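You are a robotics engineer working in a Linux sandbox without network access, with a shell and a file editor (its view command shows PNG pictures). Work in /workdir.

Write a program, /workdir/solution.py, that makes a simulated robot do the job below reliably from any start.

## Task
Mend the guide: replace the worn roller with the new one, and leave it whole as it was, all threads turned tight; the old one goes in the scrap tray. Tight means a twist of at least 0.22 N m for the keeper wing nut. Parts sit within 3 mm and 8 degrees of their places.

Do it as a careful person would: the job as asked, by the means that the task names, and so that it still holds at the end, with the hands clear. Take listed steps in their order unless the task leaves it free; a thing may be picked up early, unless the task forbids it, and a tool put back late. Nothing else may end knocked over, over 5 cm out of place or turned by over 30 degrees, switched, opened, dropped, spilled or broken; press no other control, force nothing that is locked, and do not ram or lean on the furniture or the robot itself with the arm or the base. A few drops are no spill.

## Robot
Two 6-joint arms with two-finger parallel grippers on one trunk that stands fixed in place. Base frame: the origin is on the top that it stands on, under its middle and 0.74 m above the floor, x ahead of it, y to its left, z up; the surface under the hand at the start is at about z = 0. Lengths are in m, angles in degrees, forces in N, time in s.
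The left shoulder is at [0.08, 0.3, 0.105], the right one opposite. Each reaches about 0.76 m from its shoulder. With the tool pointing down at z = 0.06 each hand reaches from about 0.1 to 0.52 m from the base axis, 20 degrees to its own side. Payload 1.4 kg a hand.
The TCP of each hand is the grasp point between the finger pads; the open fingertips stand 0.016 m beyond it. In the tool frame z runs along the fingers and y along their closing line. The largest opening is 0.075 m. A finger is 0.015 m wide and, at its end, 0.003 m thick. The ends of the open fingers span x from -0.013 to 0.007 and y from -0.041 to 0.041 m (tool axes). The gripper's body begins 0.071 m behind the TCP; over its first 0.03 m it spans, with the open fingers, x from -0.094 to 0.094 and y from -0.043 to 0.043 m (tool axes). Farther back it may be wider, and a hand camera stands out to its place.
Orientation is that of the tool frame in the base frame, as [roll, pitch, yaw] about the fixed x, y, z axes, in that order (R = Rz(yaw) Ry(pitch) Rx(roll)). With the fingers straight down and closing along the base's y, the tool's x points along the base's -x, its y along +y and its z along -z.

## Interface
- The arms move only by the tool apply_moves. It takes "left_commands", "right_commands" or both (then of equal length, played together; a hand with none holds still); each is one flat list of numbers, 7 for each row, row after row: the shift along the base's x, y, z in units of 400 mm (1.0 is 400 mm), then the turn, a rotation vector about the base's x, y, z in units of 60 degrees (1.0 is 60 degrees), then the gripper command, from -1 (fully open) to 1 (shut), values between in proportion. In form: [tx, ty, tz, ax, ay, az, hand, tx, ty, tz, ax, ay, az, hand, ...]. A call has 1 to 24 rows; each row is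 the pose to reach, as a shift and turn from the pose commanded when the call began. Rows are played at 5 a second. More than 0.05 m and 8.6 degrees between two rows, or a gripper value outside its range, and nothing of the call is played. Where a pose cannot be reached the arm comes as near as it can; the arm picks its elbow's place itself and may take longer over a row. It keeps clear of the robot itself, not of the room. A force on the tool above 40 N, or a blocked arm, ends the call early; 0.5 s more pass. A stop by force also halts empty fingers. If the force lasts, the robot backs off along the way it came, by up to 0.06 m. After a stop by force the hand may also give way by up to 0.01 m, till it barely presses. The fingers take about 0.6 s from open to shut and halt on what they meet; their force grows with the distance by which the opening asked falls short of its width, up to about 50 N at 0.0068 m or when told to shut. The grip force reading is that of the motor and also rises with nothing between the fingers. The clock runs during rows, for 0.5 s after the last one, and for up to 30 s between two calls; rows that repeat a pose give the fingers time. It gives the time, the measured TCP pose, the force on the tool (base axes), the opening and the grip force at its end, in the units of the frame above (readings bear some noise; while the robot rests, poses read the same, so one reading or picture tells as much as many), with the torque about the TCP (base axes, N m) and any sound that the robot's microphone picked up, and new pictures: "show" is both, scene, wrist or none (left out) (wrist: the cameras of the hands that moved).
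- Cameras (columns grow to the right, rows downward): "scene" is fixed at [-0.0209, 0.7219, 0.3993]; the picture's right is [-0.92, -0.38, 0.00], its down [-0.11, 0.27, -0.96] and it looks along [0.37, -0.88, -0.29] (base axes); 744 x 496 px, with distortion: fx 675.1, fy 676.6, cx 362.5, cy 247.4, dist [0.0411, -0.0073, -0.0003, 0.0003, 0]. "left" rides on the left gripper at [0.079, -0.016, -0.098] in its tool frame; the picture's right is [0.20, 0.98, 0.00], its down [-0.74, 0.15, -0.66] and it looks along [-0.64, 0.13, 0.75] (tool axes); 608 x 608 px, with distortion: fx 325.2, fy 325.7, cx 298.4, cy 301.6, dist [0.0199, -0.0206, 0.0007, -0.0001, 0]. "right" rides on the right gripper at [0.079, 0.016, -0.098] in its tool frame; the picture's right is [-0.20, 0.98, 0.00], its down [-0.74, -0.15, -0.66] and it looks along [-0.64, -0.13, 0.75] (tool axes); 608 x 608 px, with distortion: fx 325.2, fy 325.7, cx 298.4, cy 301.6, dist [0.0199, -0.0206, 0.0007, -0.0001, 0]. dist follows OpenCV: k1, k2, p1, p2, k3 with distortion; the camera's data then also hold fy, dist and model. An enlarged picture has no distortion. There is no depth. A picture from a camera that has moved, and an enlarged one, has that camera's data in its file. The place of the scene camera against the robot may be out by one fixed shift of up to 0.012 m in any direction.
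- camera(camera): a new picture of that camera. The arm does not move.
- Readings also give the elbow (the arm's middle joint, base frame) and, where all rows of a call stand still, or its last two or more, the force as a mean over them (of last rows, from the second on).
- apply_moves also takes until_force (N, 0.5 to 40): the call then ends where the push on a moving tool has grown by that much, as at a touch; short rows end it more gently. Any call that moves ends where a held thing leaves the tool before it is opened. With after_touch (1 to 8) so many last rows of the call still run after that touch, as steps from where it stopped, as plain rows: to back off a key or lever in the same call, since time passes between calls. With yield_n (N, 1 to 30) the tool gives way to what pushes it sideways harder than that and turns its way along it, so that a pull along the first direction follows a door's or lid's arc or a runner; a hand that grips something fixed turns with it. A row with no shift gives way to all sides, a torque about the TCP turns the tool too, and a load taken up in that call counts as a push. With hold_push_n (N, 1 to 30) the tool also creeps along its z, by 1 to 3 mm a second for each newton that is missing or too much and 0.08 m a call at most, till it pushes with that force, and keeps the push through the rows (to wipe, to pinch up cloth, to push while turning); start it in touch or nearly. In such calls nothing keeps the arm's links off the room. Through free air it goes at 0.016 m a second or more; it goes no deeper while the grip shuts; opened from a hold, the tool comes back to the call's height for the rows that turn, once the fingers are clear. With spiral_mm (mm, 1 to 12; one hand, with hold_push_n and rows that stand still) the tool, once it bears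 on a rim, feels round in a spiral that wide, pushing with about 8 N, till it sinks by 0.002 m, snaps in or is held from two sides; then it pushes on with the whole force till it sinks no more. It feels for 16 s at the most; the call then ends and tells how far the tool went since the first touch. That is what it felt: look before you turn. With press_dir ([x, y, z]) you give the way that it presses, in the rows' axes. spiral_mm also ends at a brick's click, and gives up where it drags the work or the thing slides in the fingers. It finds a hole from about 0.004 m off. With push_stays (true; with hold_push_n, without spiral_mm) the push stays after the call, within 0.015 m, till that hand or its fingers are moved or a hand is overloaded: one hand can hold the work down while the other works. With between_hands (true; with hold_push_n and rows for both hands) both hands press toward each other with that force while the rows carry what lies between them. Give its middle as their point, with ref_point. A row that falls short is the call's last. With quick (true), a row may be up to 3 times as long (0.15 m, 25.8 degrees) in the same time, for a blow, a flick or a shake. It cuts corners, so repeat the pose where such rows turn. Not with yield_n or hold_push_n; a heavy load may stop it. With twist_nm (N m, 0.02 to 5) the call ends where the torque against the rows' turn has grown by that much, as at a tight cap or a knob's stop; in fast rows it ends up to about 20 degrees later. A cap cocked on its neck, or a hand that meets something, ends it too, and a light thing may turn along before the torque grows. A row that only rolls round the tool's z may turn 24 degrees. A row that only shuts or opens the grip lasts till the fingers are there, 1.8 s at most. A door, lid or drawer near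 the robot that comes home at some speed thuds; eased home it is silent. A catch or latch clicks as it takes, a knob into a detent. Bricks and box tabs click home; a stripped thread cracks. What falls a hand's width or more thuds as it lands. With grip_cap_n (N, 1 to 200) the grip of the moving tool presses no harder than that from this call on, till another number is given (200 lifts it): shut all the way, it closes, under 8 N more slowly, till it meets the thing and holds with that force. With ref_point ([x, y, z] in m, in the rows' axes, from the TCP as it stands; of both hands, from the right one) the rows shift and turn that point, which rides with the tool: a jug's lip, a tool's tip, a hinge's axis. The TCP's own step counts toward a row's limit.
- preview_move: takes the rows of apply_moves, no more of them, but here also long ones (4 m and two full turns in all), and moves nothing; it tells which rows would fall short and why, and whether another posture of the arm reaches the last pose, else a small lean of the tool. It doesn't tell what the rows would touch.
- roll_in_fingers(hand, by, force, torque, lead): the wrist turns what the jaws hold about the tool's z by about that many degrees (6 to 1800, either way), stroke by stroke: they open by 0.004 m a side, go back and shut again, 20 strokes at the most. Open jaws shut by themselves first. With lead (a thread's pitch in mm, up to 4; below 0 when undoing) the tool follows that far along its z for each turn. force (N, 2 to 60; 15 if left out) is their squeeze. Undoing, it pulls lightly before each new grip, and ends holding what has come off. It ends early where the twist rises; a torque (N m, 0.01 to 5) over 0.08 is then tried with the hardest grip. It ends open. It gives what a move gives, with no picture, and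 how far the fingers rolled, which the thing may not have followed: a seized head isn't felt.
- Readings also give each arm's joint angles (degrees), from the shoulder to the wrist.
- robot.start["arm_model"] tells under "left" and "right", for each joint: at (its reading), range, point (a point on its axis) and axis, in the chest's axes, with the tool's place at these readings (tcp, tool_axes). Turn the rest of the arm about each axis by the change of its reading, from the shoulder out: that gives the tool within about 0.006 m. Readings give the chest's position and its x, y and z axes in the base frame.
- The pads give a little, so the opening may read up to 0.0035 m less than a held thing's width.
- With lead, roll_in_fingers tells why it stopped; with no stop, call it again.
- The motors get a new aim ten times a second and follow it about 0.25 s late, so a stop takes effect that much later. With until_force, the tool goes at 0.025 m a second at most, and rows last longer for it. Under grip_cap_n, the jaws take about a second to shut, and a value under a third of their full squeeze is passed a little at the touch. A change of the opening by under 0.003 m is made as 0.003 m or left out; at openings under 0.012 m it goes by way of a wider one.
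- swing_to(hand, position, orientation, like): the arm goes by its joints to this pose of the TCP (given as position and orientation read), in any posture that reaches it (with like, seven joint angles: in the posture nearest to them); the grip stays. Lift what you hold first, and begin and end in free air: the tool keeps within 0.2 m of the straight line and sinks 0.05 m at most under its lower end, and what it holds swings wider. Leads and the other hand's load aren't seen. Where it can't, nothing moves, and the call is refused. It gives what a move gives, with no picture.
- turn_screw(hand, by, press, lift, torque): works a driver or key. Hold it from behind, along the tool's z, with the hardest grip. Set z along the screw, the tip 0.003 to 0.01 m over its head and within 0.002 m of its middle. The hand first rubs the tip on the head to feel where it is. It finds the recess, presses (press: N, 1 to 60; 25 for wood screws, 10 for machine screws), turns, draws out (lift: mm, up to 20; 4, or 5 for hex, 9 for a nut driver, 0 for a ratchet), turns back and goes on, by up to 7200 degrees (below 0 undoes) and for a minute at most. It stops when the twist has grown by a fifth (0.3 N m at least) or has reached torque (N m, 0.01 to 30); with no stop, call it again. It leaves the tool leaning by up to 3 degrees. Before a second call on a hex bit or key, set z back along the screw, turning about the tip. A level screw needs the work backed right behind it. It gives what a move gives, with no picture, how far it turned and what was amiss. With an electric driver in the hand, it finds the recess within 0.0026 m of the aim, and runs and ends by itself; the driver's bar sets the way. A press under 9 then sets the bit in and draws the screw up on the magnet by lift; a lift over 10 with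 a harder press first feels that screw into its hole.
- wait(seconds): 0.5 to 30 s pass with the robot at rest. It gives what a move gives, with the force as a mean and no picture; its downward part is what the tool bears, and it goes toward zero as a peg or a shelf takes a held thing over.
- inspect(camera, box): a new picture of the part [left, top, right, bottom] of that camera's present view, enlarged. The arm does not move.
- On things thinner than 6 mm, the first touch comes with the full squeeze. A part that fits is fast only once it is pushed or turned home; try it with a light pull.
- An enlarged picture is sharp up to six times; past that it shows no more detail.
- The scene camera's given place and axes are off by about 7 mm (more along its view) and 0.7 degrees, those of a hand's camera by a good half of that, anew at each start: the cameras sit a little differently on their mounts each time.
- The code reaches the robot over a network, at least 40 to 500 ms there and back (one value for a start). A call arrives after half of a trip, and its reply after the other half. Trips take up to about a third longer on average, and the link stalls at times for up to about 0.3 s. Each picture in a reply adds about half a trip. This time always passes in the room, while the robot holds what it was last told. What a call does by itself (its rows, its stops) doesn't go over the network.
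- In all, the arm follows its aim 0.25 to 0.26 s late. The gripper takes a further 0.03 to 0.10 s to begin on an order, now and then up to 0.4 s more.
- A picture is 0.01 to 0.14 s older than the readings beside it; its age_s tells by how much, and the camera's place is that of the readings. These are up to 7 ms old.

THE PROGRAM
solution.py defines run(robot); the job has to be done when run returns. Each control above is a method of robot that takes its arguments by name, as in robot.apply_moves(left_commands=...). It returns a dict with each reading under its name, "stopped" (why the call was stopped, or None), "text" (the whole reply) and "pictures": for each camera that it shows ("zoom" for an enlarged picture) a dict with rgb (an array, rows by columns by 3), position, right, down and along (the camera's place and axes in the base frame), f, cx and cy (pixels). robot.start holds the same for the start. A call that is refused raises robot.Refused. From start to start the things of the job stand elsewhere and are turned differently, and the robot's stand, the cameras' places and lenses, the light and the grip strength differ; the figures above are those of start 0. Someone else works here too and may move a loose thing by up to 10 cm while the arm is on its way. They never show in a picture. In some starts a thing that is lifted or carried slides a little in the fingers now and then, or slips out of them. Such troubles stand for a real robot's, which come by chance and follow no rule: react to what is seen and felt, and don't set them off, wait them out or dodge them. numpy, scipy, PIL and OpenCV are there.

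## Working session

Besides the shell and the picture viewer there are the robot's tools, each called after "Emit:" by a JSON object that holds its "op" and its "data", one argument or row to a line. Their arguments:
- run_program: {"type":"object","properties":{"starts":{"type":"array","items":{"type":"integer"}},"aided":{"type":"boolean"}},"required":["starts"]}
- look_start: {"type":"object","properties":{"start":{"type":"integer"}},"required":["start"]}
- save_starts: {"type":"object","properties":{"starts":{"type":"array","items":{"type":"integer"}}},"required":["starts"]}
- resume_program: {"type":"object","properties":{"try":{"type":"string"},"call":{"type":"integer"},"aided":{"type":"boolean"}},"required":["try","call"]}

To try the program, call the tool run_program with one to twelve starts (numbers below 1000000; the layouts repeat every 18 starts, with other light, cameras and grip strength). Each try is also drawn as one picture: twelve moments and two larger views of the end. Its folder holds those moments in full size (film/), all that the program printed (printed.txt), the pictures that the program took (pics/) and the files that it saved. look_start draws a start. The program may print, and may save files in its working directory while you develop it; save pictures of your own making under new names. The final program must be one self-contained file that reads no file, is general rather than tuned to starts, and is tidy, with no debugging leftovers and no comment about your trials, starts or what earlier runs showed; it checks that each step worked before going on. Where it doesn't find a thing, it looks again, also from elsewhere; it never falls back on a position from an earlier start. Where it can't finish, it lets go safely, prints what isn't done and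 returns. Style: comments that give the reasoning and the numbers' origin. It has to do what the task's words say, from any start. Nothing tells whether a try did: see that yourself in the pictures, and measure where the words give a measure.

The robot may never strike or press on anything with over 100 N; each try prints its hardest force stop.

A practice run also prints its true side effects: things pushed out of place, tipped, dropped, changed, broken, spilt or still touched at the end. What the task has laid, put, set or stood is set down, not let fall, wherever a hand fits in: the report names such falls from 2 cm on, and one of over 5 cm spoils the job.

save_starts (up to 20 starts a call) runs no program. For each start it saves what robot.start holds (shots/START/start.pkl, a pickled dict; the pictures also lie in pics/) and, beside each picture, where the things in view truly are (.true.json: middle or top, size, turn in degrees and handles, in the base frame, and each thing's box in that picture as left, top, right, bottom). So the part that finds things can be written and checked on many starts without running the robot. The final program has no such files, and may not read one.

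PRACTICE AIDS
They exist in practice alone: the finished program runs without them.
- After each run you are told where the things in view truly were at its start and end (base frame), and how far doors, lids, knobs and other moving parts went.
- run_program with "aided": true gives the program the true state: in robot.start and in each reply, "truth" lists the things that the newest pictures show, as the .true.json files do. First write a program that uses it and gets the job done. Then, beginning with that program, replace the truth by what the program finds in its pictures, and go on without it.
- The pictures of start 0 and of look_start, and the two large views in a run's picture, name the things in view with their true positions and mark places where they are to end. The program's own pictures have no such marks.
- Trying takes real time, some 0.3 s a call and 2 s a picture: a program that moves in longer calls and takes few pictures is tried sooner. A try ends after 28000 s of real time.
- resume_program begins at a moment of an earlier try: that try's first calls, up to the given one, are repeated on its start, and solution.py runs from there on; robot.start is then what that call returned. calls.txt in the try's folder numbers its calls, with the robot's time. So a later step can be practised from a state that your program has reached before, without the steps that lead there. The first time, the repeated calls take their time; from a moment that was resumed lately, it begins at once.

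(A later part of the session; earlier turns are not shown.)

Emit:
{"op": "run_program", "data": {
  "starts": [112,113,114,115,116,117,118,119,120,121,122,123]
}}

```text
start 112: the program ran to its end; ended at 1637 s after 641 calls; force stops 0; side effects: none; picture: runs/025_start112/film.png
truly, at the start (base frame, m): new roller middle [0.221, -0.152, 0.032], turned -36.0 degrees; new roller middle [0.34, 0.031, 0.052], turned -90.0 degrees; keeper plate middle [0.34, 0.075, 0.088], turned -90.0 degrees; spacer collar middle [0.34, 0.119, 0.096], turned -90.0 degrees; spacer collar middle [0.34, 0.031, 0.096], turned -90.0 degrees; keeper wing nut middle [0.34, 0.119, 0.111], turned -90.0 degrees; keeper wing nut middle [0.34, 0.031, 0.111], turned -90.0 degrees; worn roller middle [0.34, 0.119, 0.052], turned -90.0 degrees; guide scrap top [0.4, -0.16, 0.014], turned -90.0 degrees; scrap tray middle [0.4, -0.16, 0.024], turned -90.0 degrees; guide bracket middle [0.345, 0.075, 0.062], turned -90.0 degrees; gate guide kitting board middle [0.325, 0.075, 0.008], turned -90.0 degrees; guide leaflet middle [0.593, 0.059, 0.133], turned -91.0 degrees; green work t-shirt middle [0.293, 0.642, 0.044], its own corners (two of the hem, then the upper outer ends) [[0.387, 0.65, 0.003], [0.283, 0.624, 0.002], [0.374, 0.771, 0.012], [0.362, 0.583, 0.001]], the middle of its top edge [0.183, 0.674, 0.005], 12% lying open
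truly, at the end (base frame, m): bronze washer middle [0.34, 0.119, 0.078], turned -89.0 degrees; bronze washer middle [0.34, 0.031, 0.078], turned -90.0 degrees; new roller middle [0.34, 0.119, 0.052], turned -45.0 degrees; new roller middle [0.34, 0.031, 0.052], turned -90.0 degrees; keeper plate middle [0.34, 0.075, 0.088], turned -90.0 degrees; spacer collar middle [0.34, 0.119, 0.096], turned -90.0 degrees; spacer collar middle [0.34, 0.031, 0.096], turned -90.0 degrees; keeper wing nut middle [0.34, 0.119, 0.111], turned -90.0 degrees; keeper wing nut middle [0.34, 0.031, 0.111], turned -86.0 degrees; worn roller middle [0.401, -0.16, 0.036], turned -124.0 degrees; guide scrap top [0.4, -0.16, 0.014], turned -90.0 degrees; scrap tray middle [0.4, -0.16, 0.024], turned -90.0 degrees; guide bracket middle [0.345, 0.075, 0.062], turned -90.0 degrees; gate guide kitting board middle [0.325, 0.075, 0.008], turned -90.0 degrees; guide leaflet middle [0.593, 0.059, 0.133], turned -91.0 degrees

start 113: the program ran to its end; ended at 1396 s after 633 calls; force stops 0; side effects: none; picture: runs/025_start113/film.png
truly, at the start (base frame, m): bronze washer middle [0.34, 0.119, 0.026], turned -90.0 degrees; bronze washer middle [0.34, 0.031, 0.026], turned -90.0 degrees; bronze washer middle [0.34, 0.119, 0.078], turned -90.0 degrees; bronze washer middle [0.34, 0.031, 0.078], turned -90.0 degrees; new roller middle [0.214, -0.09, 0.032], turned -56.0 degrees; new roller middle [0.34, 0.031, 0.052], turned -90.0 degrees; keeper plate middle [0.34, 0.075, 0.088], turned -90.0 degrees; spacer collar middle [0.34, 0.119, 0.096], turned -90.0 degrees; spacer collar middle [0.34, 0.031, 0.096], turned -90.0 degrees; keeper wing nut middle [0.34, 0.119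, 0.111], turned -90.0 degrees; keeper wing nut middle [0.34, 0.031, 0.111], turned -90.0 degrees; worn roller middle [0.34, 0.119, 0.052], turned -90.0 degrees; guide scrap top [0.4, -0.16, 0.014], turned -90.0 degrees; scrap tray middle [0.4, -0.16, 0.024], turned -90.0 degrees; guide bracket middle [0.345, 0.075, 0.062], turned -90.0 degrees; gate guide kitting board middle [0.325, 0.075, 0.008], turned -90.0 degrees
truly, at the end (base frame, m): bronze washer middle [0.34, 0.119, 0.026], turned -90.0 degrees; bronze washer middle [0.34, 0.031, 0.026], turned -90.0 degrees; bronze washer middle [0.34, 0.119, 0.078], turned -90.0 degrees; bronze washer middle [0.34, 0.031, 0.078], turned -90.0 degrees; new roller middle [0.34, 0.119, 0.052], turned -20.0 degrees; new roller middle [0.34, 0.031, 0.052], turned -90.0 degrees; keeper plate middle [0.339, 0.075, 0.088], turned -90.0 degrees; spacer collar middle [0.341, 0.119, 0.096], turned -88.0 degrees; spacer collar middle [0.34, 0.031, 0.096], turned -91.0 degrees; keeper wing nut middle [0.34, 0.119, 0.111], turned -90.0 degrees; keeper wing nut middle [0.34, 0.031, 0.111], turned -94.0 degrees; worn roller middle [0.394, -0.155, 0.036], turned -132.0 degrees; guide scrap top [0.4, -0.16, 0.014], turned -90.0 degrees; scrap tray middle [0.4, -0.16, 0.024], turned -90.0 degrees; guide bracket middle [0.345, 0.075, 0.062], turned -90.0 degrees; gate guide kitting board middle [0.325, 0.075, 0.008], turned -90.0 degrees
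Trouble: the arm did not get to where it was sent

start 114: the program ran to its end; ended at 1547 s after 632 calls; force stops 0; side effects: none; picture: runs/025_start114/film.png
truly, at the start (base frame, m): bronze washer middle [0.34, 0.119, 0.026], turned -90.0 degrees; bronze washer middle [0.34, 0.031, 0.026], turned -90.0 degrees; bronze washer middle [0.34, 0.119, 0.078], turned -90.0 degrees; bronze washer middle [0.34, 0.031, 0.078], turned -90.0 degrees; new roller middle [0.34, 0.031, 0.052], turned -90.0 degrees; keeper plate middle [0.34, 0.075, 0.088], turned -90.0 degrees; spacer collar middle [0.34, 0.119, 0.096], turned -90.0 degrees; spacer collar middle [0.34, 0.031, 0.096], turned -90.0 degrees; keeper wing nut middle [0.34, 0.119, 0.111], turned -90.0 degrees; keeper wing nut middle [0.34, 0.031, 0.111], turned -90.0 degrees; worn roller middle [0.34, 0.119, 0.052], turned -90.0 degrees; guide scrap top [0.4, -0.16, 0.014], turned -90.0 degrees; scrap tray middle [0.4, -0.16, 0.024], turned -90.0 degrees; guide bracket middle [0.345, 0.075, 0.062], turned -90.0 degrees; gate guide kitting board middle [0.325, 0.075, 0.008], turned -90.0 degrees; guide leaflet middle [0.59, 0.075, 0.133], turned -90.0 degrees
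truly, at the end (base frame, m): bronze washer middle [0.34, 0.119, 0.026], turned -90.0 degrees; bronze washer middle [0.34, 0.031, 0.026], turned -90.0 degrees; bronze washer middle [0.341, 0.119, 0.078], turned -88.0 degrees; bronze washer middle [0.34, 0.031, 0.078], turned -90.0 degrees; new roller middle [0.34, 0.119, 0.052], turned 165.0 degrees; new roller middle [0.34, 0.031, 0.052], turned -90.0 degrees; keeper plate middle [0.34, 0.076, 0.088], turned -90.0 degrees; spacer collar middle [0.341, 0.119, 0.096], turned -89.0 degrees; spacer collar middle [0.341, 0.031, 0.096], turned -90.0 degrees; keeper wing nut middle [0.34, 0.119, 0.111], turned -89.0 degrees; keeper wing nut middle [0.34, 0.031, 0.111], turned -90.0 degrees; worn roller middle [0.4, -0.16, 0.036], turned -123.0 degrees; guide scrap top [0.4, -0.16, 0.014], turned -90.0 degrees; scrap tray middle [0.4, -0.16, 0.024], turned -90.0 degrees; guide bracket middle [0.345, 0.075, 0.062], turned -90.0 degrees; gate guide kitting board middle [0.325, 0.075, 0.008], turned -90.0 degrees

start 115: the program ran to its end; ended at 1506 s after 652 calls; force stops 0; side effects: none; picture: runs/025_start115/film.png
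truly, at the start (base frame, m): bronze washer middle [0.34, 0.119, 0.078], turned -90.0 degrees; bronze washer middle [0.34, 0.031, 0.078], turned -90.0 degrees; new roller middle [0.268, -0.141, 0.032], turned -21.0 degrees; new roller middle [0.34, 0.031, 0.052], turned -90.0 degrees; keeper plate middle [0.34, 0.075, 0.088], turned -90.0 degrees; spacer collar middle [0.34, 0.119, 0.096], turned -90.0 degrees; spacer collar middle [0.34, 0.031, 0.096], turned -90.0 degrees; keeper wing nut middle [0.34, 0.119, 0.111], turned -90.0 degrees; keeper wing nut middle [0.34, 0.031, 0.111], turned -90.0 degrees; worn roller middle [0.34, 0.119, 0.052], turned -90.0 degrees; guide scrap top [0.4, -0.16, 0.014], turned -90.0 degrees; scrap tray middle [0.4, -0.16, 0.024], turned -90.0 degrees; guide bracket middle [0.345, 0.075, 0.062], turned -90.0 degrees; gate guide kitting board middle [0.325, 0.075, 0.008], turned -90.0 degrees; guide leaflet middle [0.59, 0.075, 0.133], turned -90.0 degrees; green work t-shirt middle [0.293, 0.642, 0.044], its own corners (two of the hem, then the upper outer ends) [[0.387, 0.65, 0.003], [0.283, 0.624, 0.002], [0.374, 0.771, 0.012], [0.362, 0.583, 0.001]], the middle of its top edge [0.183, 0.674, 0.005], 12% lying open
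truly, at the end (base frame, m): bronze washer middle [0.34, 0.119, 0.078], turned -90.0 degrees; bronze washer middle [0.34, 0.031, 0.078], turned -90.0 degrees; new roller middle [0.34, 0.119, 0.052], turned 26.0 degrees; new roller middle [0.34, 0.031, 0.052], turned -90.0 degrees; keeper plate middle [0.34, 0.075, 0.088], turned -90.0 degrees; spacer collar middle [0.341, 0.12, 0.096], turned -90.0 degrees; spacer collar middle [0.339, 0.032, 0.096], turned -89.0 degrees; keeper wing nut middle [0.34, 0.119, 0.111], turned -89.0 degrees; keeper wing nut middle [0.34, 0.031, 0.111], turned -91.0 degrees; worn roller middle [0.402, -0.163, 0.036], turned -127.0 degrees; guide scrap top [0.4, -0.16, 0.014], turned -90.0 degrees; scrap tray middle [0.4, -0.16, 0.024], turned -90.0 degrees; guide bracket middle [0.345, 0.075, 0.062], turned -90.0 degrees; gate guide kitting board middle [0.325, 0.075, 0.008], turned -90.0 degrees; guide leaflet middle [0.59, 0.075, 0.133], turned -90.0 degrees

start 116: the program ran to its end; ended at 1425 s after 624 calls; force stops 0; side effects: none; picture: runs/025_start116/film.png
truly, at the start (base frame, m): bronze washer middle [0.39, 0.169, 0.026], turned -90.0 degrees; bronze washer middle [0.39, 0.081, 0.026], turned -90.0 degrees; bronze washer middle [0.39, 0.169, 0.078], turned -90.0 degrees; bronze washer middle [0.39, 0.081, 0.078], turned -90.0 degrees; new roller middle [0.234, -0.095, 0.032], turned 123.0 degrees; new roller middle [0.39, 0.081, 0.052], turned -90.0 degrees; keeper plate middle [0.39, 0.125, 0.088], turned -90.0 degrees; spacer collar middle [0.39, 0.169, 0.096], turned -90.0 degrees; spacer collar middle [0.39, 0.081, 0.096], turned -90.0 degrees; keeper wing nut middle [0.39,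 0.169, 0.111], turned -90.0 degrees; keeper wing nut middle [0.39, 0.081, 0.111], turned -90.0 degrees; worn roller middle [0.39, 0.169, 0.052], turned -90.0 degrees; guide scrap top [0.45, -0.11, 0.014], turned -90.0 degrees; guide bracket middle [0.395, 0.125, 0.062], turned -90.0 degrees; gate guide kitting board middle [0.375, 0.125, 0.008], turned -90.0 degrees; scrap tray middle [0.45, -0.11, 0.024], turned -90.0 degrees
truly, at the end (base frame, m): bronze washer middle [0.39, 0.169, 0.026], turned -90.0 degrees; bronze washer middle [0.39, 0.081, 0.026], turned -90.0 degrees; bronze washer middle [0.39, 0.169, 0.078], turned -91.0 degrees; bronze washer middle [0.39, 0.081, 0.078], turned -90.0 degrees; new roller middle [0.39, 0.169, 0.052], turned 167.0 degrees; new roller middle [0.39, 0.081, 0.052], turned -90.0 degrees; keeper plate middle [0.389, 0.126, 0.088], turned -90.0 degrees; spacer collar middle [0.39, 0.169, 0.096], turned -88.0 degrees; spacer collar middle [0.389, 0.08, 0.096], turned -90.0 degrees; keeper wing nut middle [0.39, 0.169, 0.111], turned -86.0 degrees; keeper wing nut middle [0.39, 0.081, 0.111], turned -89.0 degrees; worn roller middle [0.45, -0.11, 0.036], turned -157.0 degrees; guide scrap top [0.45, -0.11, 0.014], turned -90.0 degrees; guide bracket middle [0.395, 0.125, 0.062], turned -90.0 degrees; gate guide kitting board middle [0.375, 0.125, 0.008], turned -90.0 degrees; scrap tray middle [0.45, -0.11, 0.024], turned -90.0 degrees

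start 117: the program ran to its end; ended at 1699 s after 632 calls; force stops 0; side effects: none; picture: runs/025_start117/film.png
truly, at the start (base frame, m): bronze washer middle [0.34, 0.069, 0.026], turned -90.0 degrees; bronze washer middle [0.34, -0.019, 0.026], turned -90.0 degrees; bronze washer middle [0.34, 0.069, 0.078], turned -90.0 degrees; bronze washer middle [0.34, -0.019, 0.078], turned -90.0 degrees; new roller middle [0.219, -0.147, 0.032], turned 142.0 degrees; new roller middle [0.34, -0.019, 0.052], turned -90.0 degrees; keeper plate middle [0.34, 0.025, 0.088], turned -90.0 degrees; spacer collar middle [0.34, 0.069, 0.096], turned -90.0 degrees; spacer collar middle [0.34, -0.019, 0.096], turned -90.0 degrees; keeper wing nut middle [0.34, 0.069, 0.111], turned -90.0 degrees; keeper wing nut middle [0.34, -0.019, 0.111], turned -90.0 degrees; worn roller middle [0.34, 0.069, 0.052], turned -90.0 degrees; guide scrap top [0.4, -0.21, 0.014], turned -90.0 degrees; scrap tray middle [0.4, -0.21, 0.024], turned -90.0 degrees; guide bracket middle [0.345, 0.025, 0.062], turned -90.0 degrees; gate guide kitting board middle [0.325, 0.025, 0.008], turned -90.0 degrees
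truly, at the end (base frame, m): bronze washer middle [0.34, 0.069, 0.026], turned -90.0 degrees; bronze washer middle [0.339, -0.019, 0.026], turned -90.0 degrees; bronze washer middle [0.34, 0.069, 0.078], turned -92.0 degrees; bronze washer middle [0.339, -0.019, 0.078], turned -90.0 degrees; new roller middle [0.34, 0.069, 0.052], turned -173.0 degrees; new roller middle [0.339, -0.019, 0.052], turned -90.0 degrees; keeper plate middle [0.34, 0.025, 0.088], turned -91.0 degrees; spacer collar middle [0.341, 0.069, 0.096], turned -90.0 degrees; spacer collar middle [0.34, -0.019, 0.096], turned -90.0 degrees; keeper wing nut middle [0.34, 0.069, 0.111], turned -95.0 degrees; keeper wing nut middle [0.339, -0.019, 0.111], turned -92.0 degrees; worn roller middle [0.401, -0.21, 0.036], turned -129.0 degrees; guide scrap top [0.4, -0.21, 0.014], turned -90.0 degrees; scrap tray middle [0.4, -0.21, 0.024], turned -90.0 degrees; guide bracket middle [0.345, 0.025, 0.062], turned -90.0 degrees; gate guide kitting board middle [0.325, 0.025, 0.008], turned -90.0 degrees

start 118: the program ran to its end; ended at 1473 s after 630 calls; force stops 0; side effects: none; picture: runs/025_start118/film.png
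truly, at the start (base frame, m): bronze washer middle [0.39, 0.169, 0.026], turned -90.0 degrees; bronze washer middle [0.39, 0.081, 0.026], turned -90.0 degrees; bronze washer middle [0.39, 0.169, 0.078], turned -90.0 degrees; bronze washer middle [0.39, 0.081, 0.078], turned -90.0 degrees; new roller middle [0.39, 0.081, 0.052], turned -90.0 degrees; keeper plate middle [0.39, 0.125, 0.088], turned -90.0 degrees; spacer collar middle [0.39, 0.169, 0.096], turned -90.0 degrees; spacer collar middle [0.39, 0.081, 0.096], turned -90.0 degrees; keeper wing nut middle [0.39, 0.169, 0.111], turned -90.0 degrees; keeper wing nut middle [0.39, 0.081, 0.111], turned -90.0 degrees; worn roller middle [0.39, 0.169, 0.052], turned -90.0 degrees; guide scrap top [0.45, -0.11, 0.014], turned -90.0 degrees; guide bracket middle [0.395, 0.125, 0.062], turned -90.0 degrees; gate guide kitting board middle [0.375, 0.125, 0.008], turned -90.0 degrees; scrap tray middle [0.45, -0.11, 0.024], turned -90.0 degrees; guide leaflet middle [0.64, 0.125, 0.133], turned -90.0 degrees
truly, at the end (base frame, m): bronze washer middle [0.39, 0.169, 0.026], turned -90.0 degrees; bronze washer middle [0.39, 0.081, 0.026], turned -90.0 degrees; bronze washer middle [0.39, 0.169, 0.078], turned -91.0 degrees; bronze washer middle [0.39, 0.081, 0.078], turned -90.0 degrees; new roller middle [0.39, 0.169, 0.052], turned -55.0 degrees; new roller middle [0.39, 0.081, 0.052], turned -90.0 degrees; keeper plate middle [0.389, 0.126, 0.088], turned -90.0 degrees; spacer collar middle [0.39, 0.169, 0.096], turned -91.0 degrees; spacer collar middle [0.39, 0.081, 0.096], turned -90.0 degrees; keeper wing nut middle [0.39, 0.169, 0.111], turned -89.0 degrees; keeper wing nut middle [0.39, 0.081, 0.111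], turned -89.0 degrees; worn roller middle [0.45, -0.109, 0.036], turned -157.0 degrees; guide scrap top [0.45, -0.11, 0.014], turned -90.0 degrees; guide bracket middle [0.395, 0.125, 0.062], turned -90.0 degrees; gate guide kitting board middle [0.375, 0.125, 0.008], turned -90.0 degrees; scrap tray middle [0.45, -0.11, 0.024], turned -90.0 degrees

start 119: the program ran to its end; ended at 1542 s after 691 calls; force stops 0; side effects: none; picture: runs/025_start119/film.png
truly, at the start (base frame, m): bronze washer middle [0.39, 0.119, 0.026], turned -90.0 degrees; bronze washer middle [0.39, 0.031, 0.026], turned -90.0 degrees; bronze washer middle [0.39, 0.119, 0.078], turned -90.0 degrees; bronze washer middle [0.39, 0.031, 0.078], turned -90.0 degrees; new roller middle [0.39, 0.031, 0.052], turned -90.0 degrees; keeper plate middle [0.39, 0.075, 0.088], turned -90.0 degrees; spacer collar middle [0.39, 0.119, 0.096], turned -90.0 degrees; spacer collar middle [0.39, 0.031, 0.096], turned -90.0 degrees; keeper wing nut middle [0.39, 0.119, 0.111], turned -90.0 degrees; keeper wing nut middle [0.39, 0.031, 0.111], turned -90.0 degrees; worn roller middle [0.39, 0.119, 0.052], turned -90.0 degrees; guide scrap top [0.45, -0.16, 0.014], turned -90.0 degrees; scrap tray middle [0.45, -0.16, 0.024], turned -90.0 degrees; guide bracket middle [0.395, 0.075, 0.062], turned -90.0 degrees; gate guide kitting board middle [0.375, 0.075, 0.008], turned -90.0 degrees; green work t-shirt middle [0.343, 0.642, 0.044], its own corners (two of the hem, then the upper outer ends) [[0.437, 0.65, 0.003], [0.333, 0.624, 0.002], [0.424, 0.771, 0.012], [0.412, 0.583, 0.001]], the middle of its top edge [0.233, 0.674, 0.005], 12% lying open
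truly, at the end (base frame, m): bronze washer middle [0.39, 0.119, 0.026], turned -90.0 degrees; bronze washer middle [0.389, 0.031, 0.026], turned -90.0 degrees; bronze washer middle [0.39, 0.119, 0.078], turned -75.0 degrees; bronze washer middle [0.39, 0.031, 0.078], turned -90.0 degrees; new roller middle [0.39, 0.119, 0.052], turned -103.0 degrees; new roller middle [0.389, 0.031, 0.052], turned -90.0 degrees; keeper plate middle [0.389, 0.076, 0.088], turned -90.0 degrees; spacer collar middle [0.391, 0.119, 0.096], turned -90.0 degrees; spacer collar middle [0.39, 0.031, 0.096], turned -91.0 degrees; keeper wing nut middle [0.39, 0.119, 0.111], turned -88.0 degrees; keeper wing nut middle [0.389, 0.031, 0.111], turned -87.0 degrees; worn roller middle [0.45, -0.159, 0.036], turned -148.0 degrees; guide scrap top [0.45, -0.16, 0.014], turned -90.0 degrees; scrap tray middle [0.45, -0.16, 0.024], turned -90.0 degrees; guide bracket middle [0.395, 0.075, 0.062], turned -90.0 degrees; gate guide kitting board middle [0.375, 0.075, 0.008], turned -90.0 degrees
Trouble: the new roller does not go on as it was held

start 120: the program ran to its end; ended at 1711 s after 751 calls; force stops 0; side effects: none; picture: runs/025_start120/film.png
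truly, at the start (base frame, m): bronze washer middle [0.39, 0.119, 0.026], turned -90.0 degrees; bronze washer middle [0.39, 0.031, 0.026], turned -90.0 degrees; bronze washer middle [0.39, 0.119, 0.078], turned -90.0 degrees; bronze washer middle [0.39, 0.031, 0.078], turned -90.0 degrees; new roller middle [0.273, -0.064, 0.032], turned 50.0 degrees; new roller middle [0.39, 0.031, 0.052], turned -90.0 degrees; keeper plate middle [0.39, 0.075, 0.088], turned -90.0 degrees; spacer collar middle [0.39, 0.119, 0.096], turned -90.0 degrees; spacer collar middle [0.39, 0.031, 0.096], turned -90.0 degrees; keeper wing nut middle [0.39, 0.119, 0.111], turned -90.0 degrees; keeper wing nut middle [0.39, 0.031, 0.111], turned -90.0 degrees; worn roller middle [0.39, 0.119, 0.052], turned -90.0 degrees; guide scrap top [0.45, -0.16, 0.014], turned -90.0 degrees; scrap tray middle [0.45, -0.16, 0.024], turned -90.0 degrees; guide bracket middle [0.395, 0.075, 0.062], turned -90.0 degrees; gate guide kitting board middle [0.375, 0.075, 0.008], turned -90.0 degrees
truly, at the end (base frame, m): bronze washer middle [0.39, 0.119, 0.026], turned -90.0 degrees; bronze washer middle [0.389, 0.031, 0.026], turned -90.0 degrees; bronze washer middle [0.39, 0.119, 0.078], turned -91.0 degrees; bronze washer middle [0.389, 0.031, 0.078], turned -90.0 degrees; new roller middle [0.39, 0.119, 0.052], turned 71.0 degrees; new roller middle [0.389, 0.031, 0.052], turned -90.0 degrees; keeper plate middle [0.389, 0.075, 0.088], turned -90.0 degrees; spacer collar middle [0.389, 0.12, 0.096], turned -69.0 degrees; spacer collar middle [0.389, 0.032, 0.096], turned -91.0 degrees; keeper wing nut middle [0.39, 0.119, 0.111], turned -93.0 degrees; keeper wing nut middle [0.389, 0.031, 0.111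], turned -89.0 degrees; worn roller middle [0.448, -0.159, 0.036], turned -153.0 degrees; guide scrap top [0.45, -0.16, 0.014], turned -90.0 degrees; scrap tray middle [0.45, -0.16, 0.024], turned -90.0 degrees; guide bracket middle [0.395, 0.075, 0.062], turned -90.0 degrees; gate guide kitting board middle [0.375, 0.075, 0.008], turned -90.0 degrees
Trouble: the collar slipped out of the fingers

start 121: the program ran to its end; ended at 1561 s after 625 calls; force stops 0; side effects: none; picture: runs/025_start121/film.png
truly, at the start (base frame, m): bronze washer middle [0.39, 0.219, 0.078], turned -90.0 degrees; bronze washer middle [0.39, 0.131, 0.078], turned -90.0 degrees; new roller middle [0.26, -0.01, 0.032], turned -99.0 degrees; new roller middle [0.39, 0.131, 0.052], turned -90.0 degrees; keeper plate middle [0.39, 0.175, 0.088], turned -90.0 degrees; spacer collar middle [0.39, 0.219, 0.096], turned -90.0 degrees; spacer collar middle [0.39, 0.131, 0.096], turned -90.0 degrees; keeper wing nut middle [0.39, 0.219, 0.111], turned -90.0 degrees; keeper wing nut middle [0.39, 0.131, 0.111], turned -90.0 degrees; worn roller middle [0.39, 0.219, 0.052], turned -90.0 degrees; guide bracket middle [0.395, 0.175, 0.062], turned -90.0 degrees; gate guide kitting board middle [0.375, 0.175, 0.008], turned -90.0 degrees; scrap tray middle [0.45, -0.06, 0.024], turned -90.0 degrees; guide leaflet middle [0.64, 0.175, 0.133], turned -90.0 degrees
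truly, at the end (base frame, m): bronze washer middle [0.39, 0.22, 0.078], turned -90.0 degrees; bronze washer middle [0.389, 0.131, 0.078], turned -90.0 degrees; new roller middle [0.39, 0.219, 0.052], turned -59.0 degrees; new roller middle [0.389, 0.131, 0.052], turned -90.0 degrees; keeper plate middle [0.389, 0.176, 0.088], turned -90.0 degrees; spacer collar middle [0.391, 0.219, 0.096], turned -90.0 degrees; spacer collar middle [0.389, 0.131, 0.096], turned -91.0 degrees; keeper wing nut middle [0.39, 0.219, 0.111], turned -88.0 degrees; keeper wing nut middle [0.389, 0.131, 0.111], turned -92.0 degrees; worn roller middle [0.45, -0.062, 0.036], turned -158.0 degrees; guide scrap top [0.45, -0.06, 0.014], turned -90.0 degrees; guide bracket middle [0.395, 0.175, 0.062], turned -90.0 degrees; gate guide kitting board middle [0.375, 0.175, 0.008], turned -90.0 degrees; scrap tray middle [0.45, -0.06, 0.024], turned -90.0 degrees; guide leaflet middle [0.64, 0.175, 0.133], turned -90.0 degrees

start 122: the program ran to its end; ended at 1559 s after 664 calls; force stops 0; side effects: none; picture: runs/025_start122/film.png
truly, at the start (base frame, m): bronze washer middle [0.34, 0.119, 0.026], turned -90.0 degrees; bronze washer middle [0.34, 0.119, 0.078], turned -90.0 degrees; bronze washer middle [0.34, 0.031, 0.078], turned -90.0 degrees; new roller middle [0.202, -0.101, 0.032], turned -17.0 degrees; new roller middle [0.34, 0.031, 0.052], turned -90.0 degrees; keeper plate middle [0.34, 0.075, 0.088], turned -90.0 degrees; spacer collar middle [0.34, 0.119, 0.096], turned -90.0 degrees; spacer collar middle [0.34, 0.031, 0.096], turned -90.0 degrees; keeper wing nut middle [0.34, 0.119, 0.111], turned -90.0 degrees; keeper wing nut middle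 [0.34, 0.031, 0.111], turned -90.0 degrees; worn roller middle [0.34, 0.119, 0.052], turned -90.0 degrees; guide scrap top [0.4, -0.16, 0.014], turned -90.0 degrees; scrap tray middle [0.4, -0.16, 0.024], turned -90.0 degrees; guide bracket middle [0.345, 0.075, 0.062], turned -90.0 degrees; gate guide kitting board middle [0.325, 0.075, 0.008], turned -90.0 degrees; guide leaflet middle [0.596, 0.082, 0.133], turned -91.0 degrees
truly, at the end (base frame, m): bronze washer middle [0.34, 0.119, 0.026], turned -90.0 degrees; bronze washer middle [0.34, 0.031, 0.026], turned -90.0 degrees; bronze washer middle [0.34, 0.119, 0.078], turned -90.0 degrees; bronze washer middle [0.34, 0.031, 0.078], turned -90.0 degrees; new roller middle [0.34, 0.119, 0.052], turned 19.0 degrees; new roller middle [0.34, 0.031, 0.052], turned -90.0 degrees; keeper plate middle [0.339, 0.076, 0.088], turned -91.0 degrees; spacer collar middle [0.341, 0.119, 0.096], turned -90.0 degrees; spacer collar middle [0.339, 0.031, 0.096], turned -89.0 degrees; keeper wing nut middle [0.34, 0.119, 0.111], turned -91.0 degrees; keeper wing nut middle [0.34, 0.031, 0.111], turned -92.0 degrees; worn roller middle [0.403, -0.159, 0.036], turned -123.0 degrees; guide scrap top [0.4, -0.16, 0.014], turned -90.0 degrees; scrap tray middle [0.4, -0.16, 0.024], turned -90.0 degrees; guide bracket middle [0.345, 0.075, 0.062], turned -90.0 degrees; gate guide kitting board middle [0.325, 0.075, 0.008], turned -90.0 degrees
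Trouble: the wing nut slipped out of the fingers
Trouble: the keeper plate slipped out of the fingers

start 123: the program ran to its end; ended at 1316 s after 595 calls; force stops 0; side effects: none; picture: runs/025_start123/film.png
truly, at the start (base frame, m): new roller middle [0.273, -0.061, 0.032], turned 78.0 degrees; new roller middle [0.34, 0.031, 0.052], turned -90.0 degrees; keeper plate middle [0.34, 0.075, 0.088], turned -90.0 degrees; spacer collar middle [0.34, 0.119, 0.096], turned -90.0 degrees; spacer collar middle [0.34, 0.031, 0.096], turned -90.0 degrees; keeper wing nut middle [0.34, 0.119, 0.111], turned -90.0 degrees; keeper wing nut middle [0.34, 0.031, 0.111], turned -90.0 degrees; worn roller middle [0.34, 0.119, 0.052], turned -90.0 degrees; guide scrap top [0.4, -0.16, 0.014], turned -90.0 degrees; scrap tray middle [0.4, -0.16, 0.024], turned -90.0 degrees; guide bracket middle [0.345, 0.075, 0.062], turned -90.0 degrees; gate guide kitting board middle [0.325, 0.075, 0.008], turned -90.0 degrees; guide leaflet middle [0.59, 0.075, 0.133], turned -90.0 degrees; green work t-shirt middle [0.293, 0.642, 0.044], its own corners (two of the hem, then the upper outer ends) [[0.387, 0.65, 0.003], [0.283, 0.624, 0.002], [0.374, 0.771, 0.012], [0.362, 0.583, 0.001]], the middle of its top edge [0.183, 0.674, 0.005], 12% lying open
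truly, at the end (base frame, m): bronze washer middle [0.34, 0.119, 0.078], turned -90.0 degrees; bronze washer middle [0.34, 0.031, 0.078], turned -90.0 degrees; new roller middle [0.34, 0.119, 0.052], turned 104.0 degrees; new roller middle [0.34, 0.031, 0.052], turned -90.0 degrees; keeper plate middle [0.34, 0.076, 0.088], turned -91.0 degrees; spacer collar middle [0.34, 0.119, 0.096], turned -87.0 degrees; spacer collar middle [0.341, 0.032, 0.096], turned -91.0 degrees; keeper wing nut middle [0.34, 0.119, 0.111], turned -88.0 degrees; keeper wing nut middle [0.34, 0.031, 0.111], turned -92.0 degrees; worn roller middle [0.4, -0.159, 0.036], turned -123.0 degrees; guide scrap top [0.4, -0.16, 0.014], turned -90.0 degrees; scrap tray middle [0.4, -0.16, 0.024], turned -90.0 degrees; guide bracket middle [0.345, 0.075, 0.062], turned -90.0 degrees; gate guide kitting board middle [0.325, 0.075, 0.008], turned -90.0 degrees; guide leaflet middle [0.59, 0.075, 0.133], turned -90.0 degrees
```

```bash
cd /workdir; python3 - <<'E'
import cv2,os,numpy as np
tiles=[]
for s in range(112,124):
    d='runs/025_start%d/pics/'%s
    f=sorted(os.listdir(d))
    L=[x for x in f if x.endswith('left.png')][-1]; R=[x for x in f if x.endswith('right.png')][-1]
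    a=cv2.resize(cv2.imread(d+L)[:420,94:514],(270,270),interpolation=cv2.INTER_AREA); b=cv2.resize(cv2.imread(d+R)[:420,94:514],(270,270),interpolation=cv2.INTER_AREA)
    t=np.hstack([a,b]); cv2.putText(t,str(s),(4,20),0,.7,(255,255,0),2); tiles.append(t)
cv2.imwrite('/tmp/end025.png',np.vstack([np.hstack(tiles[i:i+3]) for i in range(0,12,3)]))
E
md5sum solution.py /tmp/solution_025.py runs/025_start112/solution.py; grep -nE "open\(|pickle|truth|/workdir|TODO|debug|start [0-9]|run 0" solution.py; grep -n "^import\|^from" solution.py; sed -n 1,22p solution.py
```

```text
43afd7e900695263ac80e9dd48559c17  solution.py
43afd7e900695263ac80e9dd48559c17  /tmp/solution_025.py
43afd7e900695263ac80e9dd48559c17  runs/025_start112/solution.py
17:import itertools
18:from copy import copy
19:from functools import partial
21:import cv2
22:import numpy as np
23:from scipy.spatial import ConvexHull
24:from scipy.spatial.transform import Rotation
"""Mend the guide: replace its worn roller with the new one.

The guide is a bracket with two posts. Each post carries a washer, a roller and a washer; a keeper
plate lies across both, and on each post's stud a collar and a wing nut hold it down. The left hand
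undoes the nuts, lays aside all that is above the worn roller, and passes that roller to the right
hand, which sets it in the scrap tray. Then the left hand builds the stack up again on the new
roller and turns both nuts tight.

The arms are soft and truly lie up to a centimetre from where they are read, while a part has
under a millimetre of play on its post. Two things make up for that: each sight of the guide
corrects a model of the arm (Calibration), and the joints are shaken free of their friction
wherever the hand has to be exact (Hand.shake).

A part is looked at before it is gripped and after it is let go, and the fingers' gap is watched
while it is carried. One that has slipped or been moved is looked for, and the step is tried again.
"""
import itertools
from copy import copy
from functools import partial

import cv2
import numpy as np
```

View /tmp/end025.png

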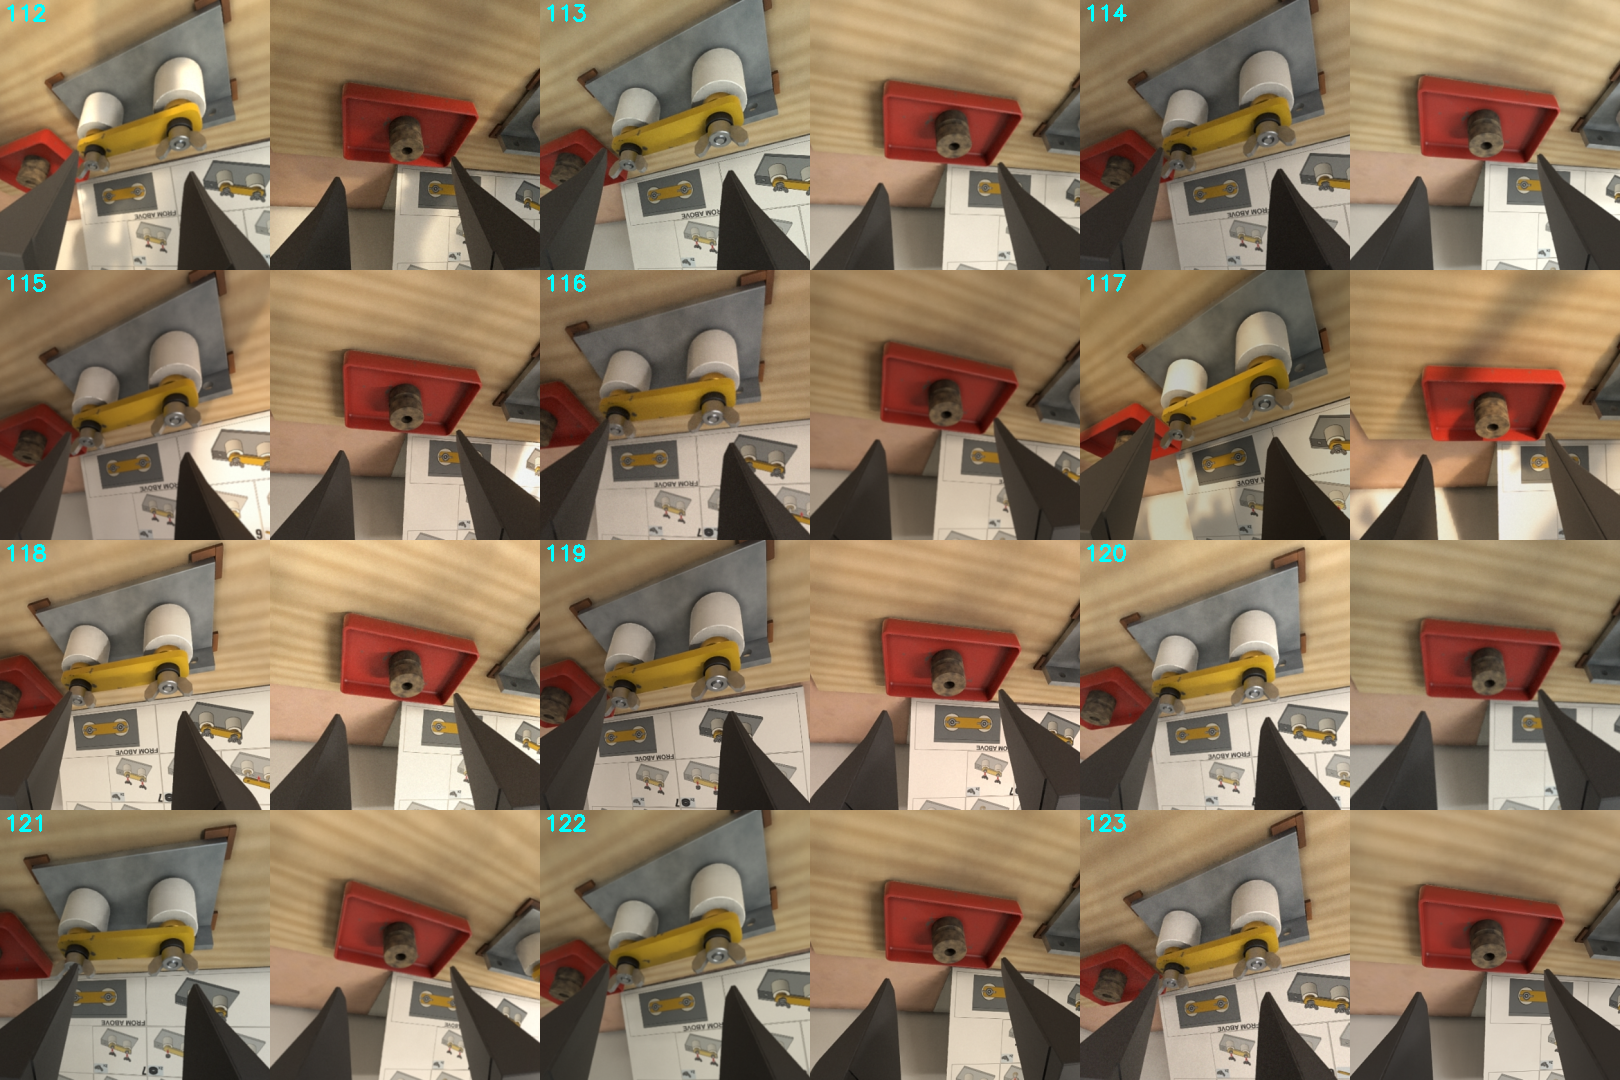

